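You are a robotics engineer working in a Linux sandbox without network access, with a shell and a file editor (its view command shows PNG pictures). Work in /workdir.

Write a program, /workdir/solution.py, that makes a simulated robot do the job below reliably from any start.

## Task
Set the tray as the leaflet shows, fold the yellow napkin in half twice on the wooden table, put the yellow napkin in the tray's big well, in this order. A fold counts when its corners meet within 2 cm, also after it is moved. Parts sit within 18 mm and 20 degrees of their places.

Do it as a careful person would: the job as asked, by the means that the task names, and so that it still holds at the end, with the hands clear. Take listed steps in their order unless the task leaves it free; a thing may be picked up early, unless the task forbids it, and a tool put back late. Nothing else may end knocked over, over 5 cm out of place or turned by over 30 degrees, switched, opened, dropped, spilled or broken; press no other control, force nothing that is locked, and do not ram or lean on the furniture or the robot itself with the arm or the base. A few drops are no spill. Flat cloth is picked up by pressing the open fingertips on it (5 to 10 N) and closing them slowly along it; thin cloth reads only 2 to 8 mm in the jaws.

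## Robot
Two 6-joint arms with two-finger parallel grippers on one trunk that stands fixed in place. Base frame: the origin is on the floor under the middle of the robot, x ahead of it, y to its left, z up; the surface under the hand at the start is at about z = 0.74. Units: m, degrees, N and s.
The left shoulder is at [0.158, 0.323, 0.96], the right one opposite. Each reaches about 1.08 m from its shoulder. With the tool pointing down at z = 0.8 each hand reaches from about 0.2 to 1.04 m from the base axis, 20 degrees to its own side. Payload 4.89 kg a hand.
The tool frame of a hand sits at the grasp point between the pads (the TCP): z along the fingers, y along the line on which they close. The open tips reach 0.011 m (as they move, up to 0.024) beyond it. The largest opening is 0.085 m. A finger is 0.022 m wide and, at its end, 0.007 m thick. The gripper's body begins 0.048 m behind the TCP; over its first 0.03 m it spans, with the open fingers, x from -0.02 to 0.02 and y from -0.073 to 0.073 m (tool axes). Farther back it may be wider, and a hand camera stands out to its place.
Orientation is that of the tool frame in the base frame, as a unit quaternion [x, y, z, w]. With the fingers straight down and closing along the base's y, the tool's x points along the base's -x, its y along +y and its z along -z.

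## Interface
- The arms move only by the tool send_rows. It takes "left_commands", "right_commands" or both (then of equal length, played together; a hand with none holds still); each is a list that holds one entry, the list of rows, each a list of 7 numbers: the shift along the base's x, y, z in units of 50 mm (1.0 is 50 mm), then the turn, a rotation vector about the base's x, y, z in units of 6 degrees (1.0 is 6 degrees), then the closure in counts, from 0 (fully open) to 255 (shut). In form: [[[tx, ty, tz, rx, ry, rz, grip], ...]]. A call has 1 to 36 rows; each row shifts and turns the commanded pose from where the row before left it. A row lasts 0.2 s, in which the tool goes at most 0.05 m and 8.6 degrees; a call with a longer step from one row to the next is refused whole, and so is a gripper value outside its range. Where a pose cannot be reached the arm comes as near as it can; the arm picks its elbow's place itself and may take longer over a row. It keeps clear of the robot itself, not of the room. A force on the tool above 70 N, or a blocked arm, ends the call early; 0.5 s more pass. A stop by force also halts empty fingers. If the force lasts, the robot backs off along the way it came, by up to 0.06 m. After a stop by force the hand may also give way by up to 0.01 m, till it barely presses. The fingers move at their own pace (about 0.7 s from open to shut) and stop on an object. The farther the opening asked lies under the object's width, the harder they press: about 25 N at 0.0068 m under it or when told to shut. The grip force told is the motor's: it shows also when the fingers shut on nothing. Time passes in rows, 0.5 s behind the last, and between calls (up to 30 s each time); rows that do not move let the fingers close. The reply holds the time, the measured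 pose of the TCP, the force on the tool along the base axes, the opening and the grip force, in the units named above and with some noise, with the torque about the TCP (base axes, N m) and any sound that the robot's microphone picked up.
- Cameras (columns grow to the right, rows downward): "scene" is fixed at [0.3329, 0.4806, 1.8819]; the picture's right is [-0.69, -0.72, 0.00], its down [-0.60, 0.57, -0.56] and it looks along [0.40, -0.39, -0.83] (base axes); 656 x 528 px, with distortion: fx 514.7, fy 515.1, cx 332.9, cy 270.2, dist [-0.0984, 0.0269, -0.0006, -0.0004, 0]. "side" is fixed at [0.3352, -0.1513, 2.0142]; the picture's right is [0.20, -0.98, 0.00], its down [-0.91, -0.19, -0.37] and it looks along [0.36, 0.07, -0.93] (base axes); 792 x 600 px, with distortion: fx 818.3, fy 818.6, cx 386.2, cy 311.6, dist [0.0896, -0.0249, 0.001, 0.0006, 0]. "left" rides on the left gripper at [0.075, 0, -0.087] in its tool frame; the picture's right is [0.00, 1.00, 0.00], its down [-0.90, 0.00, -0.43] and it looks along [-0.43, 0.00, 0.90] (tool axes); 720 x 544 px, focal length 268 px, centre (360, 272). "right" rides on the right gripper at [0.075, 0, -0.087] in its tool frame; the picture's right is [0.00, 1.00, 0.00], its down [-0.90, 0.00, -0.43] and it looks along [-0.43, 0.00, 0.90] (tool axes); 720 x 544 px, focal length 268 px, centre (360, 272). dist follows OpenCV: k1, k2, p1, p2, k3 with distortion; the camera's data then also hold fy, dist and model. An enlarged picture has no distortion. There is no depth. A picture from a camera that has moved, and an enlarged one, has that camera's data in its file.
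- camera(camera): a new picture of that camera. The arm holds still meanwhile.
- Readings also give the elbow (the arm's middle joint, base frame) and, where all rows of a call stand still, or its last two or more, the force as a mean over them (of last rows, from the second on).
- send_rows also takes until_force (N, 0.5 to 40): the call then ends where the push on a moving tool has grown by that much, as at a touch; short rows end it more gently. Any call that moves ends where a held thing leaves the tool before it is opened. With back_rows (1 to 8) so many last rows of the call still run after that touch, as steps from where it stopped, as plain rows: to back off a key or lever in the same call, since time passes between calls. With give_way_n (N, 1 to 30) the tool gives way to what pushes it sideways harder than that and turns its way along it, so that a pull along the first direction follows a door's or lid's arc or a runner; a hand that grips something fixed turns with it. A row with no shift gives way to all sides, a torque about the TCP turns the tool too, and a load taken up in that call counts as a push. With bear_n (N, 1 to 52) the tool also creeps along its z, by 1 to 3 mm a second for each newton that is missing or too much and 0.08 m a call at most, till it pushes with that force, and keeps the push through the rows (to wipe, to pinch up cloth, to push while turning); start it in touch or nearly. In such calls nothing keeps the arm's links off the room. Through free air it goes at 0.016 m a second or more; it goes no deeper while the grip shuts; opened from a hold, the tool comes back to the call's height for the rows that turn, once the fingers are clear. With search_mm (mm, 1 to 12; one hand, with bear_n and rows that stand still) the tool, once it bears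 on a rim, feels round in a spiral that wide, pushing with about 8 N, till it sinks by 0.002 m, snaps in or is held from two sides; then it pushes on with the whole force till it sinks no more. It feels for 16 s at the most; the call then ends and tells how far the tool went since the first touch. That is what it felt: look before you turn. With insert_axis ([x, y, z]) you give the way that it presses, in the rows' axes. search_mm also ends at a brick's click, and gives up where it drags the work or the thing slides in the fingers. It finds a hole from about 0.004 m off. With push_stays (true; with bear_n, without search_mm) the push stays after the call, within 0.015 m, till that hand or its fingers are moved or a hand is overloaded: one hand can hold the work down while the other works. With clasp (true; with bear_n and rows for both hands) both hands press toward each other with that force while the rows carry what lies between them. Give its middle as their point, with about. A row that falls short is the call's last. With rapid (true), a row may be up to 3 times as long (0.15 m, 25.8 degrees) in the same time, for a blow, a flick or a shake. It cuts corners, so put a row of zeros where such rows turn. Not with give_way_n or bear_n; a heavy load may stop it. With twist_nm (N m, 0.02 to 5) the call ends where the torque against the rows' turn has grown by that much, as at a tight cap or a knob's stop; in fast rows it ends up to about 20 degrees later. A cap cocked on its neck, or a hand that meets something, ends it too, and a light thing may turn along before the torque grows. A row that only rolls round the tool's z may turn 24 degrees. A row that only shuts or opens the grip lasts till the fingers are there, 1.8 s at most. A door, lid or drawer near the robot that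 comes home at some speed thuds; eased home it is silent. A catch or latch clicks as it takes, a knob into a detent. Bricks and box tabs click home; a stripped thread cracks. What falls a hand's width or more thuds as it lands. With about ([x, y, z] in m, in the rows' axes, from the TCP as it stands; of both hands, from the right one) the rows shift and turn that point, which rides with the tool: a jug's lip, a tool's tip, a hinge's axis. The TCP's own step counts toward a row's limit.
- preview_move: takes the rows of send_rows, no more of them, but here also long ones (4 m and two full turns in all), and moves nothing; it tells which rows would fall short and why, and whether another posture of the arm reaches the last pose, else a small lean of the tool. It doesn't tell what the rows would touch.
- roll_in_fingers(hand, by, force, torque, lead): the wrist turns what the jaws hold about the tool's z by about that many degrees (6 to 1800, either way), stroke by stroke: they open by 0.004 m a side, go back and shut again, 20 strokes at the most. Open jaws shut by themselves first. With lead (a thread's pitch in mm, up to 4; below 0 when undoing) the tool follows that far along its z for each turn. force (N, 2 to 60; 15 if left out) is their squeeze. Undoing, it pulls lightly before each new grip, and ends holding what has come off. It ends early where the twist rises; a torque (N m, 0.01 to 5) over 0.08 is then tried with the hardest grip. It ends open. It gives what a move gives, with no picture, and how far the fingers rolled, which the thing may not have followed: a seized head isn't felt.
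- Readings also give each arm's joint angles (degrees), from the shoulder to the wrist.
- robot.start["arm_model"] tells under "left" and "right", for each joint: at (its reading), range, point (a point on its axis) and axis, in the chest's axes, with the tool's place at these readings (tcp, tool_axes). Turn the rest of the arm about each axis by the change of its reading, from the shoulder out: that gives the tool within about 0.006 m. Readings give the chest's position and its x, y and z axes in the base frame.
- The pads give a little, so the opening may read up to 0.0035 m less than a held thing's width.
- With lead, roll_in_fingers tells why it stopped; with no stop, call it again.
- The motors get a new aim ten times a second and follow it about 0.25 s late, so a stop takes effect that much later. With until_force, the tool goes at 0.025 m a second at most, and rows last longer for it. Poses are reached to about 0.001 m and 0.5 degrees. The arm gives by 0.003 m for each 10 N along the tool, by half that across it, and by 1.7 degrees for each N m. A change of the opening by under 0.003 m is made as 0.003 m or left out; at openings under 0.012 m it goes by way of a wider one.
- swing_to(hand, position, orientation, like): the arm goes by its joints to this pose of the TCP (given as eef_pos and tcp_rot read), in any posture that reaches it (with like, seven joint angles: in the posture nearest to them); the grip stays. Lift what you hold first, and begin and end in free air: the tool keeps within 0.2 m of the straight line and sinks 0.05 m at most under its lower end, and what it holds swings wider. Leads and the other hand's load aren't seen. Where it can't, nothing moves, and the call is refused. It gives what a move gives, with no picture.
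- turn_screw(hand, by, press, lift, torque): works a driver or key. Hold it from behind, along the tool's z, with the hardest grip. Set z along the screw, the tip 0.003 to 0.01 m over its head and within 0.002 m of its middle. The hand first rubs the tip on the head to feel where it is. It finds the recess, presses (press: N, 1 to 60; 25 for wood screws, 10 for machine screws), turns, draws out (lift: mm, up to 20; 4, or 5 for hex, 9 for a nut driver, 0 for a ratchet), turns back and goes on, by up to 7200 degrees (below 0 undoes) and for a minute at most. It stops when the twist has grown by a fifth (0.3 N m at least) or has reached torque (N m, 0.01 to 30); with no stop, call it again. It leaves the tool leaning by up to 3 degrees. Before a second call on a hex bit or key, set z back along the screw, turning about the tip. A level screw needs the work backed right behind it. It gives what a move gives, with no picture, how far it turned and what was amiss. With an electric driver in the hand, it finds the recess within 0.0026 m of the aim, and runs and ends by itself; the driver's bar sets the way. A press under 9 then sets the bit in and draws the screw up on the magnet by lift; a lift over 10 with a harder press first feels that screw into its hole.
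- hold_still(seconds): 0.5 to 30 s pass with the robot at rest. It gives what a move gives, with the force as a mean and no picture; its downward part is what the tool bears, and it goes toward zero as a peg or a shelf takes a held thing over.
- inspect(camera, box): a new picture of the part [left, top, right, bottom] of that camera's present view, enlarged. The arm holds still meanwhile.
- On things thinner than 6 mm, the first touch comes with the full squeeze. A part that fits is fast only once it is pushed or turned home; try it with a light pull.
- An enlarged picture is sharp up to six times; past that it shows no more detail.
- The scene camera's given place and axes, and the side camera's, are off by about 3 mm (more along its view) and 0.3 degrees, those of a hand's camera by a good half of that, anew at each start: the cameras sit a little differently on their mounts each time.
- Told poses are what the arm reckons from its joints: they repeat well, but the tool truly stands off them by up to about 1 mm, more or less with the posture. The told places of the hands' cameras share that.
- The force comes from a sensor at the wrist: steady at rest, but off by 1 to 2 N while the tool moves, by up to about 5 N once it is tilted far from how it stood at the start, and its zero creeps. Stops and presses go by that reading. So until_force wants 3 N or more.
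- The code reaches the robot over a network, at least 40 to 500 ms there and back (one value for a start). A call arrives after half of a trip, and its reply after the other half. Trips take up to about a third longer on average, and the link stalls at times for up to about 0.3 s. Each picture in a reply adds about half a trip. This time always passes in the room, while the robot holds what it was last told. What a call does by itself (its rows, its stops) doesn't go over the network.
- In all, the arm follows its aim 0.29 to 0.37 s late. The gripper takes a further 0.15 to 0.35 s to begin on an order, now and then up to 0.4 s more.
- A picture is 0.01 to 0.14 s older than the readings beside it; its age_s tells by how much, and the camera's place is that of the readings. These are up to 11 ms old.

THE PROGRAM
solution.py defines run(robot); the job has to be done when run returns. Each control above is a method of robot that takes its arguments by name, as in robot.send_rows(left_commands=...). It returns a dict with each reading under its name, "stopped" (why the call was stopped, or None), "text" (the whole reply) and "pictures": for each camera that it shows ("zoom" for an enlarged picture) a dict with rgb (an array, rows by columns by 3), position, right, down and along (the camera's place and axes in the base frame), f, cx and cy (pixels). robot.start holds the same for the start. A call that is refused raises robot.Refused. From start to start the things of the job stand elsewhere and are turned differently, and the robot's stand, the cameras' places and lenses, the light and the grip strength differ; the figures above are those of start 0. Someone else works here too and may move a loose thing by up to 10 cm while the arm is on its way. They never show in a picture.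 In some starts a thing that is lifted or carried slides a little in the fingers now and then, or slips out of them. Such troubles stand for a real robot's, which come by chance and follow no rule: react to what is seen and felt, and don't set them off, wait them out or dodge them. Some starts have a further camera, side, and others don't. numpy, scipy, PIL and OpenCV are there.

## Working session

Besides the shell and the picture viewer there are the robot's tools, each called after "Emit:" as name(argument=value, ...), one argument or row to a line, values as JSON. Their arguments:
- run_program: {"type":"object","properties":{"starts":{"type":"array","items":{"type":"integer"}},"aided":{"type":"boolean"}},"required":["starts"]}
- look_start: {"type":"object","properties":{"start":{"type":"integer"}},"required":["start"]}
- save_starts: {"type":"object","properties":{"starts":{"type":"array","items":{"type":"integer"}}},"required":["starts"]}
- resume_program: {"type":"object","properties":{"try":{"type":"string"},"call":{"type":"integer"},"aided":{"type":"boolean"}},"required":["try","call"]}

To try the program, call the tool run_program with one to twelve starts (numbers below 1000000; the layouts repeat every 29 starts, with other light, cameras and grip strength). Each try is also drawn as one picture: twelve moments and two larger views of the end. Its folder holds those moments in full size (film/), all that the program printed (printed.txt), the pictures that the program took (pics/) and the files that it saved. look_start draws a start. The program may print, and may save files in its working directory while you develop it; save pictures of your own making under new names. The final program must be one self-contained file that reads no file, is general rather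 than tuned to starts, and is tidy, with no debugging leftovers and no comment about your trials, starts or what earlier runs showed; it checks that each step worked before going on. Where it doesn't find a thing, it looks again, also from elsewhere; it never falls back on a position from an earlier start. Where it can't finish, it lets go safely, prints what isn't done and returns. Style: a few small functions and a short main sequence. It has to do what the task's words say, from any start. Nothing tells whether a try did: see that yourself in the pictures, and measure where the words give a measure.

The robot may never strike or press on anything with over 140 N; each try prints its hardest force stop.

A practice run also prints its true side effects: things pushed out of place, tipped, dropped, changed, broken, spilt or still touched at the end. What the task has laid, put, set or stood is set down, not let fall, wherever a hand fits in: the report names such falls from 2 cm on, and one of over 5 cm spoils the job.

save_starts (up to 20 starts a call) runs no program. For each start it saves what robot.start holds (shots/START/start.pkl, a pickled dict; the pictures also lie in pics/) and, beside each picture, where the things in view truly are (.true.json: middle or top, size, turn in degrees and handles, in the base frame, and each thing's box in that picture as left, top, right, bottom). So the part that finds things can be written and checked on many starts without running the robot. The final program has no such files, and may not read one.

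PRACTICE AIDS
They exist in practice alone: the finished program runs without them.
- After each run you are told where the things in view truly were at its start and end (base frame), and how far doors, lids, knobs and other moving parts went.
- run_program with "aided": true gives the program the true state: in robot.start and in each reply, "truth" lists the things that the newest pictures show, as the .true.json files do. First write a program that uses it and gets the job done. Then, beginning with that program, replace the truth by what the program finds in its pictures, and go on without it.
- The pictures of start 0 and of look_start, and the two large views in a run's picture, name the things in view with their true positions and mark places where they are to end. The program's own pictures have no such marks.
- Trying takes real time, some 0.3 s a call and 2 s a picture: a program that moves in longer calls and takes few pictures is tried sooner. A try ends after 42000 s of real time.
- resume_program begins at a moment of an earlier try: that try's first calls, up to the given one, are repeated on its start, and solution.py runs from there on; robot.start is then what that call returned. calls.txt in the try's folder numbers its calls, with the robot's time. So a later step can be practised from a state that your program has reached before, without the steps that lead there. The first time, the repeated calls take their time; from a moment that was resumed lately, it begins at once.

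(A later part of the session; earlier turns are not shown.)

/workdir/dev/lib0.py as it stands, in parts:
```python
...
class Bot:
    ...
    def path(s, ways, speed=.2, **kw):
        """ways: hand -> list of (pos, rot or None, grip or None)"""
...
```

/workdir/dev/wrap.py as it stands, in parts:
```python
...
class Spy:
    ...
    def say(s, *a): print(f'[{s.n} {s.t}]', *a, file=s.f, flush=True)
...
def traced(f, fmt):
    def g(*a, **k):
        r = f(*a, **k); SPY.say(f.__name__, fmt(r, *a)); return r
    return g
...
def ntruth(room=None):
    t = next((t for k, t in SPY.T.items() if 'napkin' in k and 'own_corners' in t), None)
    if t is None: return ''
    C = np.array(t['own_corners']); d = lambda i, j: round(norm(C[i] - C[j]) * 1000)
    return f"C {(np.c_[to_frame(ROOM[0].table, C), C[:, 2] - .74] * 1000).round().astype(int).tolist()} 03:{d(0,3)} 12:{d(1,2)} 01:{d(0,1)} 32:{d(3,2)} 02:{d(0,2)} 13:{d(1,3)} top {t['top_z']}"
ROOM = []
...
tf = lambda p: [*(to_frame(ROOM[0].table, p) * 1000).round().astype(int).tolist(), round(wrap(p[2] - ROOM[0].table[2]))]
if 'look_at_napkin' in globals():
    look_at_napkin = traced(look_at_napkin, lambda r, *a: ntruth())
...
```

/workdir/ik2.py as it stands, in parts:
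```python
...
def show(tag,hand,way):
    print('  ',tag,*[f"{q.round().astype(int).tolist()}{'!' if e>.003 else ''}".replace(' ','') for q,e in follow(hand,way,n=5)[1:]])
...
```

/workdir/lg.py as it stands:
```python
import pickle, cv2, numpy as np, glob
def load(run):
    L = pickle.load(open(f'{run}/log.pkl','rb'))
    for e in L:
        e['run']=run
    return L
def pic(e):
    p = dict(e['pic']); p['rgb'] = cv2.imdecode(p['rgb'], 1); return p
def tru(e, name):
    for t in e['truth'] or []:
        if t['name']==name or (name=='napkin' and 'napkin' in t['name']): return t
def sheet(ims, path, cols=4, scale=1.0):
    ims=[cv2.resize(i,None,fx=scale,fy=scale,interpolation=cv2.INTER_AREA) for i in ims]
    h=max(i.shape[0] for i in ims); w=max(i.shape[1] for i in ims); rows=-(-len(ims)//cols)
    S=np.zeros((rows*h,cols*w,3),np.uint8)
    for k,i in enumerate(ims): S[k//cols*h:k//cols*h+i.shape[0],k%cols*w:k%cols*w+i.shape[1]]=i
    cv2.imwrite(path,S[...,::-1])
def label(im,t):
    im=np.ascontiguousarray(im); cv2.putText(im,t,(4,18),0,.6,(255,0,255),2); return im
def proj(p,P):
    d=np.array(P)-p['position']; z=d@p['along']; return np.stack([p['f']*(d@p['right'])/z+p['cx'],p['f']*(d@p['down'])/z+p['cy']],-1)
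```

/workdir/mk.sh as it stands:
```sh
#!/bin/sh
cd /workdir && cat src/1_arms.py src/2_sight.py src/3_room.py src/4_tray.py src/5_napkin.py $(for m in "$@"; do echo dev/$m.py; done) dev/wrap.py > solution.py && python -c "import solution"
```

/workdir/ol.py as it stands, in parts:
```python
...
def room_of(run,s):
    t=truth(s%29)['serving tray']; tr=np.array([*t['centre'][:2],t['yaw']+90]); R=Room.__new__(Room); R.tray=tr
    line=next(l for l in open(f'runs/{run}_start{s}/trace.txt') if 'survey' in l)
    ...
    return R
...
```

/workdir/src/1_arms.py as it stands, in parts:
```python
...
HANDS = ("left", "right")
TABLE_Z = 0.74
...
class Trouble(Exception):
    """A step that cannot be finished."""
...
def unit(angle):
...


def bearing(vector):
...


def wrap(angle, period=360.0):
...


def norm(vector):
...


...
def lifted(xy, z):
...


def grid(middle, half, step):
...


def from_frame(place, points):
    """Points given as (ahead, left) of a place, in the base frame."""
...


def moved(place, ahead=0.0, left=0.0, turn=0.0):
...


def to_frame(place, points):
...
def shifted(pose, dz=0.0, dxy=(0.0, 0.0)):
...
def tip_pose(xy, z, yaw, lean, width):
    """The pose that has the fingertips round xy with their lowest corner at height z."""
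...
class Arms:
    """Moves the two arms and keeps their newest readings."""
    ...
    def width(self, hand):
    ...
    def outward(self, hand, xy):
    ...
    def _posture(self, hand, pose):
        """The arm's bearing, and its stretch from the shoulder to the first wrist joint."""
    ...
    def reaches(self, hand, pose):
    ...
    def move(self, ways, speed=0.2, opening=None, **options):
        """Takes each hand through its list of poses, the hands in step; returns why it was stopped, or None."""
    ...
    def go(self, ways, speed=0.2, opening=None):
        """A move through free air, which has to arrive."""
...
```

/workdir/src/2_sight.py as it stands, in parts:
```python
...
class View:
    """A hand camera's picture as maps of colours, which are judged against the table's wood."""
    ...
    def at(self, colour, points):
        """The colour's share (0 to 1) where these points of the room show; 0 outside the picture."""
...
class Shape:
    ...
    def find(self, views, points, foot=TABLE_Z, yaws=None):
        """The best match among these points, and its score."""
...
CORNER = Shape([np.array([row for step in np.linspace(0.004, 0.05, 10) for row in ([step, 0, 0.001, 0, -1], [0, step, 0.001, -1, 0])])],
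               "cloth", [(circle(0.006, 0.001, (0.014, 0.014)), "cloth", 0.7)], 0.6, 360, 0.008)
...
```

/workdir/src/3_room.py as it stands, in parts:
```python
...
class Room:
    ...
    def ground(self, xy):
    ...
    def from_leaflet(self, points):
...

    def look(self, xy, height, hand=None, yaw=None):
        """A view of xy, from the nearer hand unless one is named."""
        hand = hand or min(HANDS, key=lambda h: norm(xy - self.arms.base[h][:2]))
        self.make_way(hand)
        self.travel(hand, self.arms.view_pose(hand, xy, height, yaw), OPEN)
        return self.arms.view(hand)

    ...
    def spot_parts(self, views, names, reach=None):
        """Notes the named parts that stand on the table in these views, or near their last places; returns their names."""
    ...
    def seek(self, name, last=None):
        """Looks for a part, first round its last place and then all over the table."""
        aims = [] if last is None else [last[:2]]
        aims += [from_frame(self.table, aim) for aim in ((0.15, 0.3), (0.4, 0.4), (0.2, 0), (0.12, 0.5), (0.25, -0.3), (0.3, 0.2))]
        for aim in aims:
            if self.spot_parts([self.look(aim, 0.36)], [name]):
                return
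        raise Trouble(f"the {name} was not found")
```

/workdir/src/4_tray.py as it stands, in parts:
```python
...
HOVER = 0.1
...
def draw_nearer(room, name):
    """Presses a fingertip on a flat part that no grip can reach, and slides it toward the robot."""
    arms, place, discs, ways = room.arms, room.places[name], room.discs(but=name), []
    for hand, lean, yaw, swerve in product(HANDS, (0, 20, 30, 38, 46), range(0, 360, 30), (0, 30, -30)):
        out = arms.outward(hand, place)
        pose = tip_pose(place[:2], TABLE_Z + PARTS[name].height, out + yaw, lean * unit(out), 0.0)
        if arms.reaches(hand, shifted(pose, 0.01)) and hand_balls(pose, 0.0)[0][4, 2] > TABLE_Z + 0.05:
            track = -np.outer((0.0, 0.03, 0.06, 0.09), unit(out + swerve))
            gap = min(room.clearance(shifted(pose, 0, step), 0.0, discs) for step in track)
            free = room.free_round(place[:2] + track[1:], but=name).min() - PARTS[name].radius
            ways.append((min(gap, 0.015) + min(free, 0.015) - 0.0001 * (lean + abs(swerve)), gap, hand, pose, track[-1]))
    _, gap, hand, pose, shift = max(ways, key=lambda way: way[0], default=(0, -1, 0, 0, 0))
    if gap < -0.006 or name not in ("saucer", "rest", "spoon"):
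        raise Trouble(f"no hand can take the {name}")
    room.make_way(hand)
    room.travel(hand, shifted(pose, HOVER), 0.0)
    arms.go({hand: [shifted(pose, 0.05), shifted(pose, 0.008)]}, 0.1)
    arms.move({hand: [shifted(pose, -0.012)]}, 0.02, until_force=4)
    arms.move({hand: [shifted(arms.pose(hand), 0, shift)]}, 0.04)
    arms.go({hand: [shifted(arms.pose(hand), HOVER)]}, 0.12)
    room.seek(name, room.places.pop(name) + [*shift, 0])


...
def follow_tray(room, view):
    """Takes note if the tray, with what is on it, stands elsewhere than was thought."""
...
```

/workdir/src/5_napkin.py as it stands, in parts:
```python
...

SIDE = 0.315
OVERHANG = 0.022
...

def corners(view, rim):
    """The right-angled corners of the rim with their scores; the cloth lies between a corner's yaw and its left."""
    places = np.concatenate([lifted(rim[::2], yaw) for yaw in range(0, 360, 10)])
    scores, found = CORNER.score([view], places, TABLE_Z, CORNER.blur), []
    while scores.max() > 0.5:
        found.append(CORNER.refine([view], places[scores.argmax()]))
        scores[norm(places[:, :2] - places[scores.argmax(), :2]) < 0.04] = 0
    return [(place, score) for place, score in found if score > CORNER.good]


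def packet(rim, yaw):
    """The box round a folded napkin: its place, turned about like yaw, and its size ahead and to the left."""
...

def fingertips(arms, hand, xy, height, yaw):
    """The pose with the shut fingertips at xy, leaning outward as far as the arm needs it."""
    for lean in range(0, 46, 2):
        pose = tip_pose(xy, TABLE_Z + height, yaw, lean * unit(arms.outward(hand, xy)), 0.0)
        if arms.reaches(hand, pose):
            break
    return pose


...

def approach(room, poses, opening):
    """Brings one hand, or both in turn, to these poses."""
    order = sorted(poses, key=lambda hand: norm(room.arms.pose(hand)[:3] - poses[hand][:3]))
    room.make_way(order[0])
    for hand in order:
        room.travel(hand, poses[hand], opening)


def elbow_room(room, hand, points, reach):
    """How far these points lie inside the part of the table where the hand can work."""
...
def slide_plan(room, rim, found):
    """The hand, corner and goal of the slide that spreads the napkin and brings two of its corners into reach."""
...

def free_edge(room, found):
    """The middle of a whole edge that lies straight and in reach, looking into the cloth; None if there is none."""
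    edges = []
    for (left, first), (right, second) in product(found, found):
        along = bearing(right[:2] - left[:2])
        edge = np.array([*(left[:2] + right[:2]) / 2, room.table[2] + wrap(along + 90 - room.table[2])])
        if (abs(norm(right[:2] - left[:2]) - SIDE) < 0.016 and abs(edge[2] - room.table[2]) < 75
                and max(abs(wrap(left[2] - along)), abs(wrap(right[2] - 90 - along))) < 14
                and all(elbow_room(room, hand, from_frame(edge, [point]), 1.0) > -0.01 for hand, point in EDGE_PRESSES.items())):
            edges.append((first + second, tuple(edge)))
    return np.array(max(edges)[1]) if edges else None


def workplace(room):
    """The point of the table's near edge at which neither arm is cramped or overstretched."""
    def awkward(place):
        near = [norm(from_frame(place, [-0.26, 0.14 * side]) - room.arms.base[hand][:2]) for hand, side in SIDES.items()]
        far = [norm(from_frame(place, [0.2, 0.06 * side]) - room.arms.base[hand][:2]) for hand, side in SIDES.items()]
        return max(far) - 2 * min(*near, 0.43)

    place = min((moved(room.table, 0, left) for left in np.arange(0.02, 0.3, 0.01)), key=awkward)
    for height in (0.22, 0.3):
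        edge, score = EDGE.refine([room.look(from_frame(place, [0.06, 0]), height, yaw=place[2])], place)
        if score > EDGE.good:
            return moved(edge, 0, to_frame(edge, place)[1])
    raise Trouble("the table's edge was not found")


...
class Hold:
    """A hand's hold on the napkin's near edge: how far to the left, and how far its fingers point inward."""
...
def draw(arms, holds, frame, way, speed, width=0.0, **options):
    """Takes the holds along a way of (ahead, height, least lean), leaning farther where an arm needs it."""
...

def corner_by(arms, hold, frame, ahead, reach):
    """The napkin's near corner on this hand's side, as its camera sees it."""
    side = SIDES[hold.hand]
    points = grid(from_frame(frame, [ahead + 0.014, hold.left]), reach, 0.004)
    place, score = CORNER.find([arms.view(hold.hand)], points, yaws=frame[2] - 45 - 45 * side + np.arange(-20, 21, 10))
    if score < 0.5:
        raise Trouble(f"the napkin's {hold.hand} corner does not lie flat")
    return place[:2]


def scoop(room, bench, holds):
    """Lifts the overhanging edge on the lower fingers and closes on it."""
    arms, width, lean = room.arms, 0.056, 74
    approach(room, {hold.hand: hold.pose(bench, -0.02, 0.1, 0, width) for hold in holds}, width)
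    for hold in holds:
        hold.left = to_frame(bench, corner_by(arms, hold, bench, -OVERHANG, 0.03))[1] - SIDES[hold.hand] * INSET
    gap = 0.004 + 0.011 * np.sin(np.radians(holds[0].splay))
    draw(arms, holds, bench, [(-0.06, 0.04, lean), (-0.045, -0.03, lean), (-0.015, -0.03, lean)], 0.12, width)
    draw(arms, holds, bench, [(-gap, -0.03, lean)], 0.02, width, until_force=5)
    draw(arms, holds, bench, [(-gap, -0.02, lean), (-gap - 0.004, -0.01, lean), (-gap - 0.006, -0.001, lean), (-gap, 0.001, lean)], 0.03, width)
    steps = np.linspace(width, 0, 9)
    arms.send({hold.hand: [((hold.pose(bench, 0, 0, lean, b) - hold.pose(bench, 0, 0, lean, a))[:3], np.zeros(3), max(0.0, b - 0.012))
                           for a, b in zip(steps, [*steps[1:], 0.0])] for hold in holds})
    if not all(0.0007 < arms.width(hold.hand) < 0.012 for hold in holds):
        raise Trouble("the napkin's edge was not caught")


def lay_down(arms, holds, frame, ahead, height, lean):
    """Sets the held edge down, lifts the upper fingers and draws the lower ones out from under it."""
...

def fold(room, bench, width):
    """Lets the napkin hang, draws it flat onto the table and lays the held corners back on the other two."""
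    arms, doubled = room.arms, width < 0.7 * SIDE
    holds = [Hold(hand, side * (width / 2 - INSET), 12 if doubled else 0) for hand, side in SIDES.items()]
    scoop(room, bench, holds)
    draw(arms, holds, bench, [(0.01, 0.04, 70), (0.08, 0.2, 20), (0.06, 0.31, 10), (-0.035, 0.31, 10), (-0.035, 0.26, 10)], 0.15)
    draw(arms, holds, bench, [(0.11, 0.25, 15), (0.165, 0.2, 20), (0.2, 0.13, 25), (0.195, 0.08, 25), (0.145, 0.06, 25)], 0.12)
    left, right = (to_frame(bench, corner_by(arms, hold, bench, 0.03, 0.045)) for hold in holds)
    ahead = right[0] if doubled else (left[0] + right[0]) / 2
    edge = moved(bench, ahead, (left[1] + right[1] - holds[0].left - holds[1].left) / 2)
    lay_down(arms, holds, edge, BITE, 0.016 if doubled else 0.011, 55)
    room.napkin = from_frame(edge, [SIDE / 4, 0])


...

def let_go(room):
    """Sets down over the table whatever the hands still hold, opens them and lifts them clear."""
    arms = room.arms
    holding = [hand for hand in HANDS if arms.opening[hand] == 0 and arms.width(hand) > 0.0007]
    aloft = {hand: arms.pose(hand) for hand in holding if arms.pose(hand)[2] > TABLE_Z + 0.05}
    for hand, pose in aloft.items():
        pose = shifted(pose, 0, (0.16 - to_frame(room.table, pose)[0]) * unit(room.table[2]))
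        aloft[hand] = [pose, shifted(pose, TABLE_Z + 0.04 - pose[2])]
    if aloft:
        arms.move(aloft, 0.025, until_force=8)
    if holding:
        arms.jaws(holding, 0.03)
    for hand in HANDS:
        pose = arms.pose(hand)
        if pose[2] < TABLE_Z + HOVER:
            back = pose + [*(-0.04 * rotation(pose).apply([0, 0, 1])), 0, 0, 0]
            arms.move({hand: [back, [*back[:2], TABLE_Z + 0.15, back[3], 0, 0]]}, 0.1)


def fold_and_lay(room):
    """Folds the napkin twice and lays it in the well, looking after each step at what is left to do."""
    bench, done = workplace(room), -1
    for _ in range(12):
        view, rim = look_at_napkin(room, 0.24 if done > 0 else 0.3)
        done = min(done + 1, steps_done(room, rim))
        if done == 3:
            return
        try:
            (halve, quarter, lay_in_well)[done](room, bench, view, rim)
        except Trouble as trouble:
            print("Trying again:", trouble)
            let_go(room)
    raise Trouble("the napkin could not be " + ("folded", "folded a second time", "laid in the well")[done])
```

View /workdir/pics/a.png

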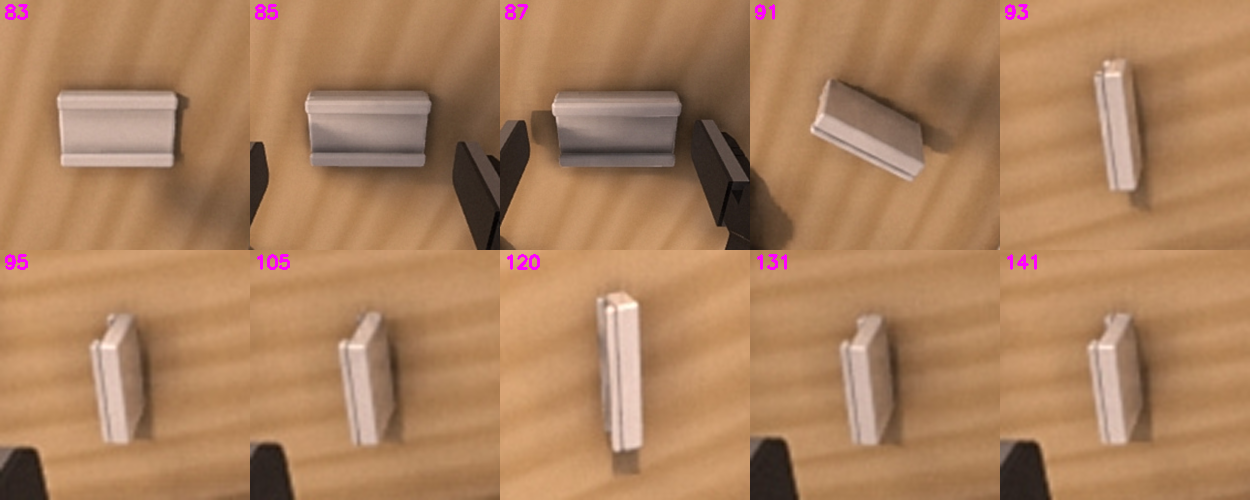

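```bash
cd /workdir && cp src/5_napkin.py dev/napkin_026.py && python - <<'EOF'
s=open('src/5_napkin.py').read()
def between(a,b,new):
    global s
    i=s.index(a); j=s.index(b,i) if b else len(s)
    s=s[:i]+new+s[j:]
between('SIDE = 0.315','def corners(','''SIDE = 0.312
OVERHANG = 0.022
INSET = 0.019
WELL = -0.072
SIDES = {"left": 1, "right": -1}


def outline(room, view):
    """The rim of the part of the napkin that the view shows on the table, or None."""
    def disc(size):
        return cv2.getStructuringElement(cv2.MORPH_ELLIPSE, (size, size))

    ahead, left = np.meshgrid(np.arange(0.004, 0.575, 0.002), np.arange(-0.585, 0.585, 0.002))
    points = lifted(from_frame(room.table, np.stack([ahead, left], -1)), TABLE_Z + 0.003)
    free = room.from_leaflet(points.reshape(-1, 3)).reshape(ahead.shape) > 0.005
    checks = (view.at("checks", points) > 0.5) & free
    cloth = (view.at("cloth", points) > 0.5) & free & (cv2.dilate(checks.astype(np.uint8), disc(29)) > 0)
    cloth = cv2.morphologyEx(cv2.medianBlur(cloth.astype(np.uint8), 3), cv2.MORPH_CLOSE, disc(5), borderValue=0)
    cloth = cv2.morphologyEx(cloth, cv2.MORPH_OPEN, disc(7))
    rim = max(cv2.findContours(cloth, cv2.RETR_EXTERNAL, cv2.CHAIN_APPROX_NONE)[0], key=cv2.contourArea, default=None)
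    return None if rim is None or cv2.contourArea(rim) < 1200 else points[rim[:, 0, 1], rim[:, 0, 0], :2]


def widened(rim, margin):
    return lifted(rim + margin * (rim - rim.mean(0)) / norm(rim - rim.mean(0))[:, None], TABLE_Z + 0.003)


def look_at_napkin(room, height):
    """A view that shows the whole napkin, and its rim."""
    for aim in (room.napkin, *(from_frame(room.table, spot) for spot in ((0.15, 0.1), (0.15, 0.4), (0.15, -0.25)))):
        for _ in range(4):
            view = room.look(aim, height, yaw=room.table[2])
            rim = outline(room, view)
            if rim is None:
                break
            low, high = np.percentile(to_frame(room.table, rim), [0, 100], axis=0)
            room.napkin = from_frame(room.table, (low + high) / 2)
            if (view.at("seen", widened(rim, 0.012)) < 0.5).sum() < 3:
                return view, rim
            height = min(height + 0.08, 0.44)
            aim = room.napkin - max(0.0, (high[0] - low[0]) / 2 - 0.3 * height) * unit(room.table[2])
    raise Trouble("the napkin was not found")


def lies_still(room, view, rim):
    """Whether the part of the rim that this view shows is still the napkin's."""
    inner, outer = widened(rim, -0.012), widened(rim, 0.012)
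    seen = view.at("seen", inner) * view.at("seen", outer) * (to_frame(room.table, outer)[:, 0] > 0.004)
    return ((view.at("cloth", inner) - view.at("cloth", outer)) * seen).sum() >= 0.45 * seen.sum()


''')
between('def fingertips(','def approach(','''def near_edge(views, edge, length, reach):
    """The true place and length of the napkin's edge that lies about here; None if a corner of it does not show."""
    ends = []
    for view, side in zip(views, SIDES.values()):
        points = grid(from_frame(edge, [0, side * length / 2]), reach, 0.004)
        place, score = CORNER.find([view], points, yaws=edge[2] - 45 - 45 * side + np.arange(-20, 21, 10))
        if score < CORNER.good:
            return None
        ends.append(place[:2])
    turn = wrap(bearing(ends[1] - ends[0]) + 90 - edge[2])
    if abs(turn) < 12 and abs(norm(ends[1] - ends[0]) - length) < 0.025:
        return np.array([*np.mean(ends, 0), edge[2] + turn]), norm(ends[1] - ends[0])
    return None


def fingertips(arms, hand, place, point):
    """The pose with the shut fingertips on the table at this point of a place, leaning as far as the arm needs it."""
    xy = from_frame(place, point)
    for lean in range(0, 37, 2):
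        pose = tip_pose(xy, TABLE_Z, place[2], lean * unit(arms.outward(hand, xy)), 0.0)
        if arms.reaches(hand, pose):
            break
    return pose


def drag(arms, presses, places):
    """Draws the pressing fingertips along as the frame of their points goes through the places."""
    places = np.concatenate([np.linspace(a, b, 7)[1:] for a, b in zip(places, places[1:])])
    ways = {hand: [fingertips(arms, hand, place, point) for place in places] for hand, point in presses.items()}
    arms.move({hand: [shifted(pose, arms.pose(hand)[2] - way[0][2]) for pose in way] for hand, way in ways.items()}, 0.07, bear_n=5)


def slide(room, rim, presses, places):
    """Presses on the cloth at points given in a frame of its own, and takes that frame through the places."""
    arms = room.arms
    poses = {hand: fingertips(arms, hand, places[0], point) for hand, point in presses.items()}
    approach(room, {hand: shifted(pose, 0.08) for hand, pose in poses.items()}, 0.0)
    if not all(lies_still(room, arms.view(hand), rim) for hand in poses):
        raise Trouble("the napkin has moved")
    arms.go({hand: [shifted(pose, 0.016)] for hand, pose in poses.items()}, 0.12)
    for hand, pose in poses.items():
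        arms.move({hand: [shifted(pose, -0.005)]}, 0.02, until_force=4)
    drag(arms, presses, places)
    room.napkin = from_frame(places[-1], to_frame(places[0], room.napkin))


def rise(arms, hands):
    arms.go({hand: [shifted(arms.pose(hand), 0.02), shifted(arms.pose(hand), HOVER)] for hand in hands}, 0.12)


def overhang(room, bench, rim, presses, places, length):
    """Slides an edge of the napkin up to the table's, measures it and draws it over; returns its length."""
    arms, short = room.arms, moved(bench, 0.025)
    slide(room, rim, presses, [*places, short])
    eyes = [min(presses, key=lambda hand: norm(presses[hand] - np.array([0, side * length / 2]))) for side in SIDES.values()]
    views = {hand: arms.view(hand) for hand in sorted(set(eyes))}
    edge, length = near_edge([views[hand] for hand in eyes], short, length, 0.025) or (short, length)
    slack = SIDE - length if length > 0.7 * SIDE else 0.0
    presses = {hand: to_frame(edge, from_frame(short, point)) + [0, SIDES[hand] * slack / 2] for hand, point in presses.items()}
    drag(arms, presses, [edge, moved(bench, -OVERHANG)])
    rise(arms, presses)
    return length + slack


''')
between('def free_edge(','def workplace(','''def end_presses(length):
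    return {hand: (0.042, side * (length / 2 - 0.027)) for hand, side in SIDES.items()}


def free_edge(room, found):
    """The middle, looking into the cloth, and the length of a whole edge that lies straight and in reach; else None."""
    edges = []
    for (left, first), (right, second) in product(found, found):
        along, length = bearing(right[:2] - left[:2]), norm(right[:2] - left[:2])
        edge = np.array([*(left[:2] + right[:2]) / 2, room.table[2] + wrap(along + 90 - room.table[2])])
        if (min(first, second) > 0.8 and -0.025 < length - SIDE < 0.016 and abs(edge[2] - room.table[2]) < 75
                and max(abs(wrap(left[2] - along)), abs(wrap(right[2] - 90 - along))) < 14
                and all(elbow_room(room, hand, from_frame(edge, [point]), 1.0) > -0.01 for hand, point in end_presses(length).items())):
            edges.append((first + second - 5 * abs(length - SIDE), edge, length))
    return max(edges, key=lambda edge: edge[0])[1:] if edges else None


''')
between('def corner_by(','def scoop(','')
between('    for hold in holds:\n        hold.left','    gap = 0.004','')
between('def fold(','def let_go(','''def fold(room, bench, length):
    """Lets the napkin hang, lays its lower half on the table and the held corners back on the other two."""
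    arms, doubled = room.arms, length < 0.7 * SIDE
    holds = [Hold(hand, side * (length / 2 - INSET), 12 if doubled else 0) for hand, side in SIDES.items()]
    scoop(room, bench, holds)
    draw(arms, holds, bench, [(0.01, 0.04, 70)], 0.15)
    for _ in range(3):
        draw(arms, holds, bench, [(0.08, 0.2, 20), (0.05, 0.32, 10), (0.0, 0.32, 10)], 0.15)
        draw(arms, holds, bench, [(0.035, 0.285, 10), (0.1, 0.255, 15), (0.175, 0.2, 20),
                                  (0.21, 0.13, 25), (0.205, 0.08, 25), (0.155, 0.06, 25)], 0.12)
        found = near_edge([arms.view(hand) for hand in SIDES], moved(bench, 0.04), length, 0.04)
        if found:
            break
    edge = found[0] if found else moved(bench, 0.035)
    lay_down(arms, holds, edge, OVERHANG, 0.016 if doubled else 0.011, 55)
    room.napkin = from_frame(edge, [SIDE / 4, 0])


def halve(room, bench, view, rim):
    """Folds the napkin once; while no edge of it lies free, spreads it by a corner instead."""
    found = corners(view, rim)
    free = free_edge(room, found)
    if free:
        edge, length = free
        fold(room, bench, overhang(room, bench, rim, end_presses(length), [edge], length))
    else:
        hand, start, goal = slide_plan(room, rim, found)
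        slide(room, rim, {hand: (0, 0)}, lifted(np.array([start, goal]), room.arms.outward(hand, start)))
        rise(room.arms, [hand])
        room.napkin = goal + 0.2 * unit(bearing(rim.mean(0) - goal))


def quarter(room, bench, view, rim):
    """Turns the halved napkin's left end toward the table's edge and folds it again."""
    place, size = packet(rim, bench[2])
    if size[0] > size[1]:
        place, size = place + [0, 0, 90], size[::-1]
    pivot = from_frame(bench, [0.025 + size[1] / 2, 0])
    middles = [place, *lifted(pivot + np.zeros((7, 2)), np.linspace(place[2], bench[2] + 90, 7))]
    ends = [moved(middle, 0, size[1] / 2, -90) for middle in middles]
    fold(room, bench, overhang(room, bench, rim, {"left": (0.045, 0), "right": (size[1] - 0.055, 0)}, ends[:-1], size[0]))


def lay_in_well(room, bench, view, rim):
    """Lifts the folded napkin by its four corners and lays it out along the diagonal of the big well."""
    arms, (place, size) = room.arms, packet(rim, bench[2])
    follow_tray(room, room.look(room.tray[:2], 0.36, "right"))
    length = overhang(room, bench, rim, {"right": (0.05, 0)}, [moved(place, -size[0] / 2)], size[1])
    hold = Hold("right", INSET - length / 2, 20)
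    scoop(room, bench, [hold])
    draw(arms, [hold], bench, [(0.01, 0.04, 70), (0.05, 0.12, 40)], 0.12)
    hold.splay -= 45
    draw(arms, [hold], bench, [(0.08, 0.23, 0)], 0.12)
    hold.left, well = 0.0, moved(room.tray, WELL, 0, -45)
    draw(arms, [hold], well, [(0.09, 0.23, 0)], 0.15)
    draw(arms, [hold], well, [(0.1, 0.19, 0), (0.06, 0.145, 15)], 0.1)
    lay_down(arms, [hold], well, -0.082, 0.02, 40)
    room.napkin = well[:2]


def draw_in(room, rim, brink):
    """Slides a napkin that hangs over the table's edge at these points back onto the table."""
    low, high = np.percentile(to_frame(room.table, brink)[:, 1], [0, 100])
    edge = moved(room.table, 0, (low + high) / 2)
    presses = end_presses(high - low) if high - low > 0.25 else {room.nearer_hand(edge[:2]): (0.035, 0)}
    slide(room, rim, presses, [edge, moved(edge, 0.06)])
    rise(room.arms, presses)


def folds_in(room, rim):
    """How often the napkin is folded in half, by its shape."""
    size = packet(rim, room.tray[2])[1]
    if cv2.contourArea(rim.astype(np.float32)) < 0.86 * size.prod() or abs(min(size) - SIDE / 2) > 0.025:
        return 0
    return 2 if abs(max(size) - SIDE / 2) < 0.03 else int(abs(max(size) - SIDE) < 0.03)


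''')
between('def fold_and_lay(',None,'''def fold_and_lay(room):
    """Folds the napkin twice and lays it in the well, looking after each step at what is left to do."""
    bench, tried = workplace(room), 0
    for _ in range(14):
        view, rim = look_at_napkin(room, 0.24 if tried > 1 else 0.34)
        folds, brink = folds_in(room, rim), rim[to_frame(room.table, rim)[:, 0] < 0.007]
        if tried > 2 and room.ground(room.napkin) > TABLE_Z:
            if folds == 2 and norm(room.napkin - from_frame(room.tray, [WELL, 0])) < 0.035:
                return
            raise Trouble("the napkin does not lie neatly in the well")
        folds = folds if folds <= tried else 0
        try:
            if len(brink) > 10:
                draw_in(room, rim, brink)
            else:
                tried = max(tried, folds + 1)
                (halve, quarter, lay_in_well)[folds](room, bench, view, rim)
        except Trouble as trouble:
            print("Trying again:", trouble)
            let_go(room)
    raise Trouble("the napkin could not be " + ("folded", "folded a second time", "laid in the well")[folds])
''')
open('src/5_napkin.py','w').write(s)
s=open('src/3_room.py').read()
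s=s.replace('''    def look(self, xy, height, hand=None, yaw=None):
        """A view of xy, from the nearer hand unless one is named."""
        hand = hand or min(HANDS, key=lambda h: norm(xy - self.arms.base[h][:2]))
''','''    def nearer_hand(self, xy):
        return min(HANDS, key=lambda hand: norm(xy - self.arms.base[hand][:2]))

    def look(self, xy, height, hand=None, yaw=None):
        """A view of xy, from the nearer hand unless one is named."""
        hand = hand or self.nearer_hand(xy)
''')
open('src/3_room.py','w').write(s)
EOF
cat > oa.py <<'EOF'
"""all look_at_napkin pictures of a batch: outline stats against truth"""
import sys
from ol import *
run=sys.argv[1]
for s in map(int,sys.argv[2:]):
    R=room_of(run,s); k=0
    for e in load(f'runs/{run}_start{s}'):
        t=tru(e,'napkin')
        if 'look_at' not in e['tag'] or not t: continue
        v=View(pic(e)); rim=outline(R,v)
        if rim is None: continue
        C=np.array(t['own_corners']); d=lambda i,j: round(norm(C[i]-C[j])*1000)
        if min(max(d(0,3),d(1,2)),max(d(0,1),d(3,2)))>30: continue
        p,sz=packet(rim,R.tray[2]); k+=1
        if k<5: print(s,e['n'],folds_in(R,rim),(sz*1000).round(),f"fill {cv2.contourArea(rim.astype(np.float32))/sz.prod():.2f}",'brink',(to_frame(R.table,rim)[:,0]<.007).sum(),'unseen',(v.at('seen',widened(rim,.012))<.5).sum(),'minu',round(to_frame(R.table,C)[:,0].min()*1000),[d(0,3),d(1,2),d(0,1),d(3,2)])
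EOF
python oa.py 026 3 4 9 11 12 16 5; python ol.py 026 3:166 18:152,156 16:227 12:158 9:273
```

```text
3 166 1 [156. 320.] fill 0.95 brink 0 unseen 0 minu 9 [310, 311, 4, 9]
3 172 1 [158. 322.] fill 0.94 brink 0 unseen 0 minu 9 [310, 311, 4, 9]
3 178 1 [158. 320.] fill 0.95 brink 0 unseen 0 minu 9 [310, 311, 4, 9]
3 184 1 [158. 322.] fill 0.94 brink 0 unseen 0 minu 9 [310, 311, 4, 9]
4 231 1 [134. 316.] fill 0.98 brink 0 unseen 0 minu -19 [30, 25, 305, 309]
9 241 1 [134. 319.] fill 0.95 brink 0 unseen 0 minu -17 [309, 299, 23, 22]
11 273 1 [152. 310.] fill 0.96 brink 0 unseen 0 minu 13 [6, 5, 307, 308]
11 303 2 [155. 155.] fill 0.96 brink 0 unseen 0 minu 11 [6, 5, 5, 9]
11 327 2 [166. 163.] fill 0.96 brink 0 unseen 0 minu 71 [8, 4, 4, 13]
12 158 1 [136. 324.] fill 0.97 brink 0 unseen 0 minu -20 [307, 308, 29, 28]
12 164 1 [138. 324.] fill 0.95 brink 0 unseen 0 minu -20 [307, 308, 29, 28]
12 172 1 [174. 323.] fill 0.96 brink 0 unseen 12 minu 68 [311, 311, 29, 29]
12 174 1 [173. 320.] fill 0.97 brink 0 unseen 0 minu 68 [311, 311, 29, 29]
16 195 1 [158. 312.] fill 0.96 brink 0 unseen 0 minu 17 [9, 2, 308, 306]
16 225 2 [158. 162.] fill 0.96 brink 0 unseen 0 minu 11 [7, 3, 8, 13]
16 227 2 [159. 163.] fill 0.96 brink 0 unseen 0 minu 11 [7, 3, 8, 13]
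5 237 1 [159. 321.] fill 0.95 brink 0 unseen 0 minu 17 [8, 6, 309, 306]
5 267 2 [134. 164.] fill 0.95 brink 0 unseen 0 minu -21 [7, 5, 24, 32]
5 291 2 [168. 176.] fill 0.96 brink 0 unseen 0 minu 69 [7, 3, 24, 32]
```

View /workdir/pics/a.png

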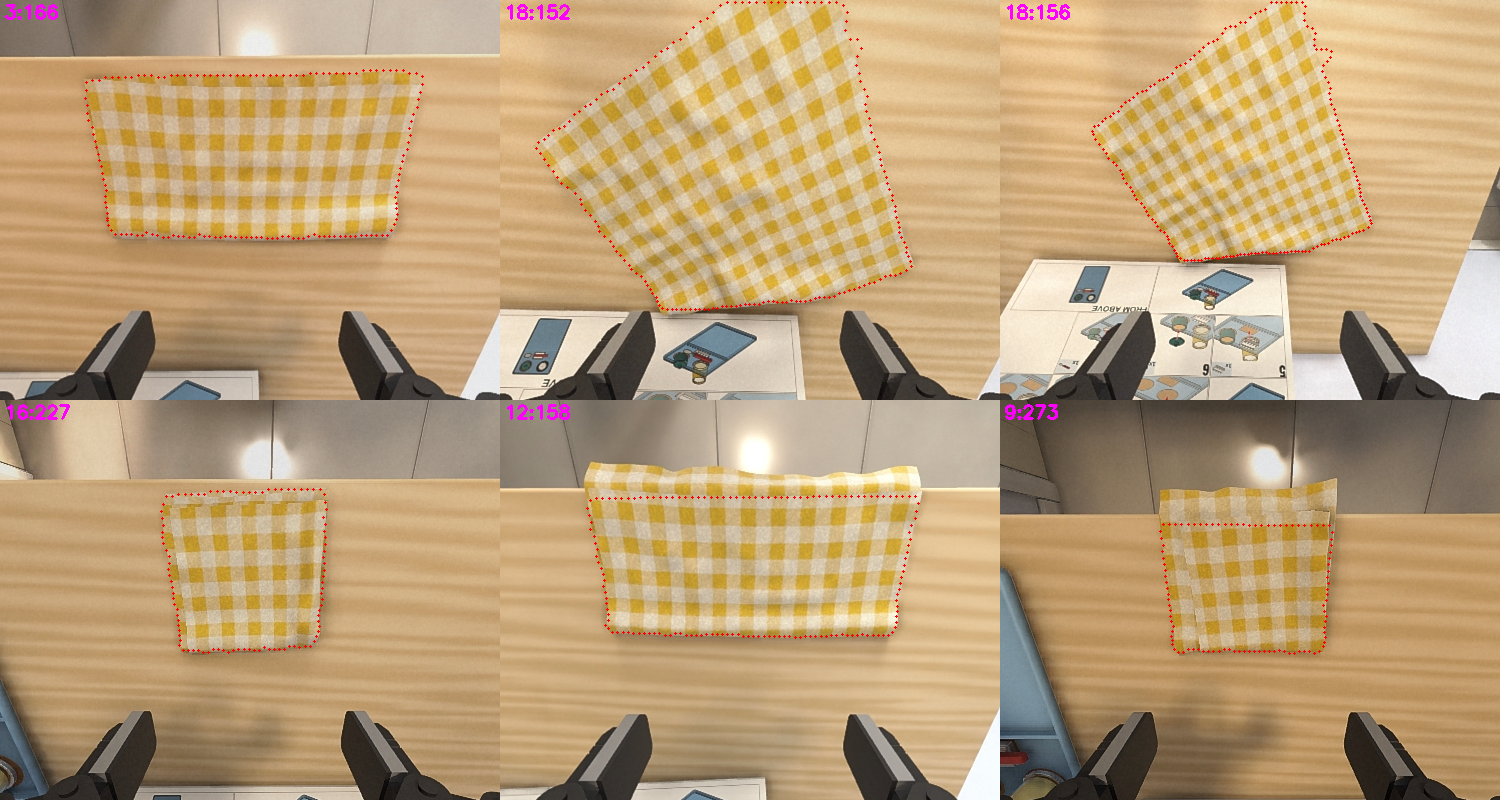

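```bash
cd /workdir && python - <<'EOF'
s=open('src/5_napkin.py').read()
s=s.replace("cv2.MORPH_CLOSE, disc(5), borderValue=0)","cv2.MORPH_CLOSE, disc(5))").replace("[:, 0] < 0.007]","[:, 0] < 0.005]")
open('src/5_napkin.py','w').write(s)
s=open('src/3_room.py').read()
s=s.replace('''            if self.spot_parts([self.look(aim, 0.36)], [name]):
                return
''','''            if self.spot_parts([self.look(aim, 0.36)], [name]):
                if self.spot_parts([self.look(self.places[name][:2], 0.24)], [name], 0.02):
                    return
                del self.places[name]
''').replace('"""Looks for a part, first round its last place and then all over the table."""','"""Looks for a part round its last place and then all over the table; a second, closer look has to confirm it."""')
open('src/3_room.py','w').write(s)
s=open('src/4_tray.py').read()
s=s.replace('''    if gap < -0.006 or name not in ("saucer", "rest", "spoon"):''','''    if gap < -0.006 or name not in ("saucer", "rest", "spoon") or room.feet[name] > TABLE_Z:''')
open('src/4_tray.py','w').write(s)
s=open('dev/wrap.py').read()
i=s.index("if 'look_at_napkin' in globals():")
s=s[:i]+'''def short():
    t = next((t for k, t in SPY.T.items() if 'napkin' in k and 'own_corners' in t), None)
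    if t is None: return ''
    C = np.array(t['own_corners']); return str((np.c_[to_frame(ROOM[0].table, C), C[:, 2] - .74] * 1000).round().astype(int).tolist())
if 'look_at_napkin' in globals():
    look_at_napkin = traced(look_at_napkin, lambda r, room, *a: f'{folds_in(room, r[1])} {tf(packet(r[1], room.tray[2])[0])} {(packet(r[1], room.tray[2])[1] * 1000).round().astype(int).tolist()} {cv2.contourArea(r[1].astype(np.float32)) / packet(r[1], room.tray[2])[1].prod():.2f} ' + ntruth())
    corners = traced(corners, lambda r, *a: ' '.join(f'{tf(p)}:{s:.2f}' for p, s in r))
    def dbg(room, hand, tag=''):
        v = room.arms.view(hand); SPY.say(tag, short(), [round(room.arms.width(h) * 1000, 1) for h in HANDS]); return v
    slide = traced(slide, lambda r, room, rim, presses, places: f'{"".join(h[0] for h in presses)} {tf(places[0])} {tf(places[-1])}')
    workplace = traced(workplace, lambda r, room: f'{tf(r)}')
    near_edge = traced(near_edge, lambda r, *a: (f'{tf(r[0])} {r[1] * 1000:.0f} ' if r else 'NONE ') + short())
    scoop = traced(scoop, lambda r, room, bench, holds: dbg(room, holds[-1].hand, 'held') if AIDED[0] else 0)
    _ls = lies_still
    def lies_still(*a):
        r = _ls(*a)
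        if not r: SPY.say('MOVED', short())
        return r
    _lg = let_go
    def let_go(room): SPY.say('RETRY', sys.exc_info()[1]); _lg(room)
'''
open('dev/wrap.py','w').write(s)
EOF
./mk.sh m2 && python - <<'EOF'
import sys; sys.path.insert(0,'/workdir')
from ol import *
# reach of the landing path in each layout
for s,bv in ((3,.27),(12,.28),(18,.28),(4,.1),(6,.02),(9,.04),(16,.1)):
    R=room_of('026',s); A=Arms.__new__(Arms); A.base={"left":np.array([.06,.42,.96]),"right":np.array([.06,-.42,.96])}
    bench=moved(R.table,0,bv); out=[]
    for L,sp in ((.312,0),(.156,12)):
      for hand,side in SIDES.items():
        h=Hold(hand,side*(L/2-INSET),sp); r=[]
        for a,z,le in [(0.05, 0.32, 10), (0.0, 0.32, 10),(0.1, 0.255, 15), (0.175, 0.2, 20),(0.21, 0.13, 25), (0.205, 0.08, 25), (0.155, 0.06, 25),(.1,.04,55)]:
            ok=next((l for l in range(le,61,5) if A.reaches(hand,h.pose(bench,a,z,l))),None)
            r.append(ok if ok is not None else 'x%d'%round((A._posture(hand,h.pose(bench,a,z,60))[1]-.809)*1000))
        out.append(r)
    print(s,*out)
EOF
```

```text
3 [20, 10, 25, 40, 50, 45, 30, 55] [10, 10, 15, 20, 25, 25, 25, 55] [20, 10, 25, 40, 50, 45, 30, 55] [10, 10, 15, 20, 25, 25, 25, 55]
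12 [15, 10, 20, 35, 45, 40, 25, 55] [10, 10, 15, 20, 25, 25, 25, 55] [15, 10, 20, 35, 45, 40, 25, 55] [10, 10, 15, 20, 25, 25, 25, 55]
18 [20, 10, 20, 35, 45, 45, 25, 55] [10, 10, 15, 20, 25, 25, 25, 55] [15, 10, 20, 35, 45, 40, 25, 55] [10, 10, 15, 20, 25, 25, 25, 55]
4 [10, 10, 15, 20, 25, 25, 25, 55] [10, 10, 15, 20, 25, 25, 25, 55] [10, 10, 15, 20, 25, 25, 25, 55] [10, 10, 15, 20, 25, 25, 25, 55]
6 [10, 10, 15, 20, 25, 25, 25, 55] [10, 10, 15, 20, 25, 25, 25, 55] [10, 10, 15, 20, 25, 25, 25, 55] [10, 10, 15, 20, 25, 25, 25, 55]
9 [10, 10, 15, 20, 25, 25, 25, 55] [10, 10, 15, 20, 25, 25, 25, 55] [10, 10, 15, 20, 25, 25, 25, 55] [10, 10, 15, 20, 25, 25, 25, 55]
16 [10, 10, 15, 20, 25, 25, 25, 55] [10, 10, 15, 20, 25, 25, 25, 55] [10, 10, 15, 20, 25, 25, 25, 55] [10, 10, 15, 20, 25, 25, 25, 55]
```

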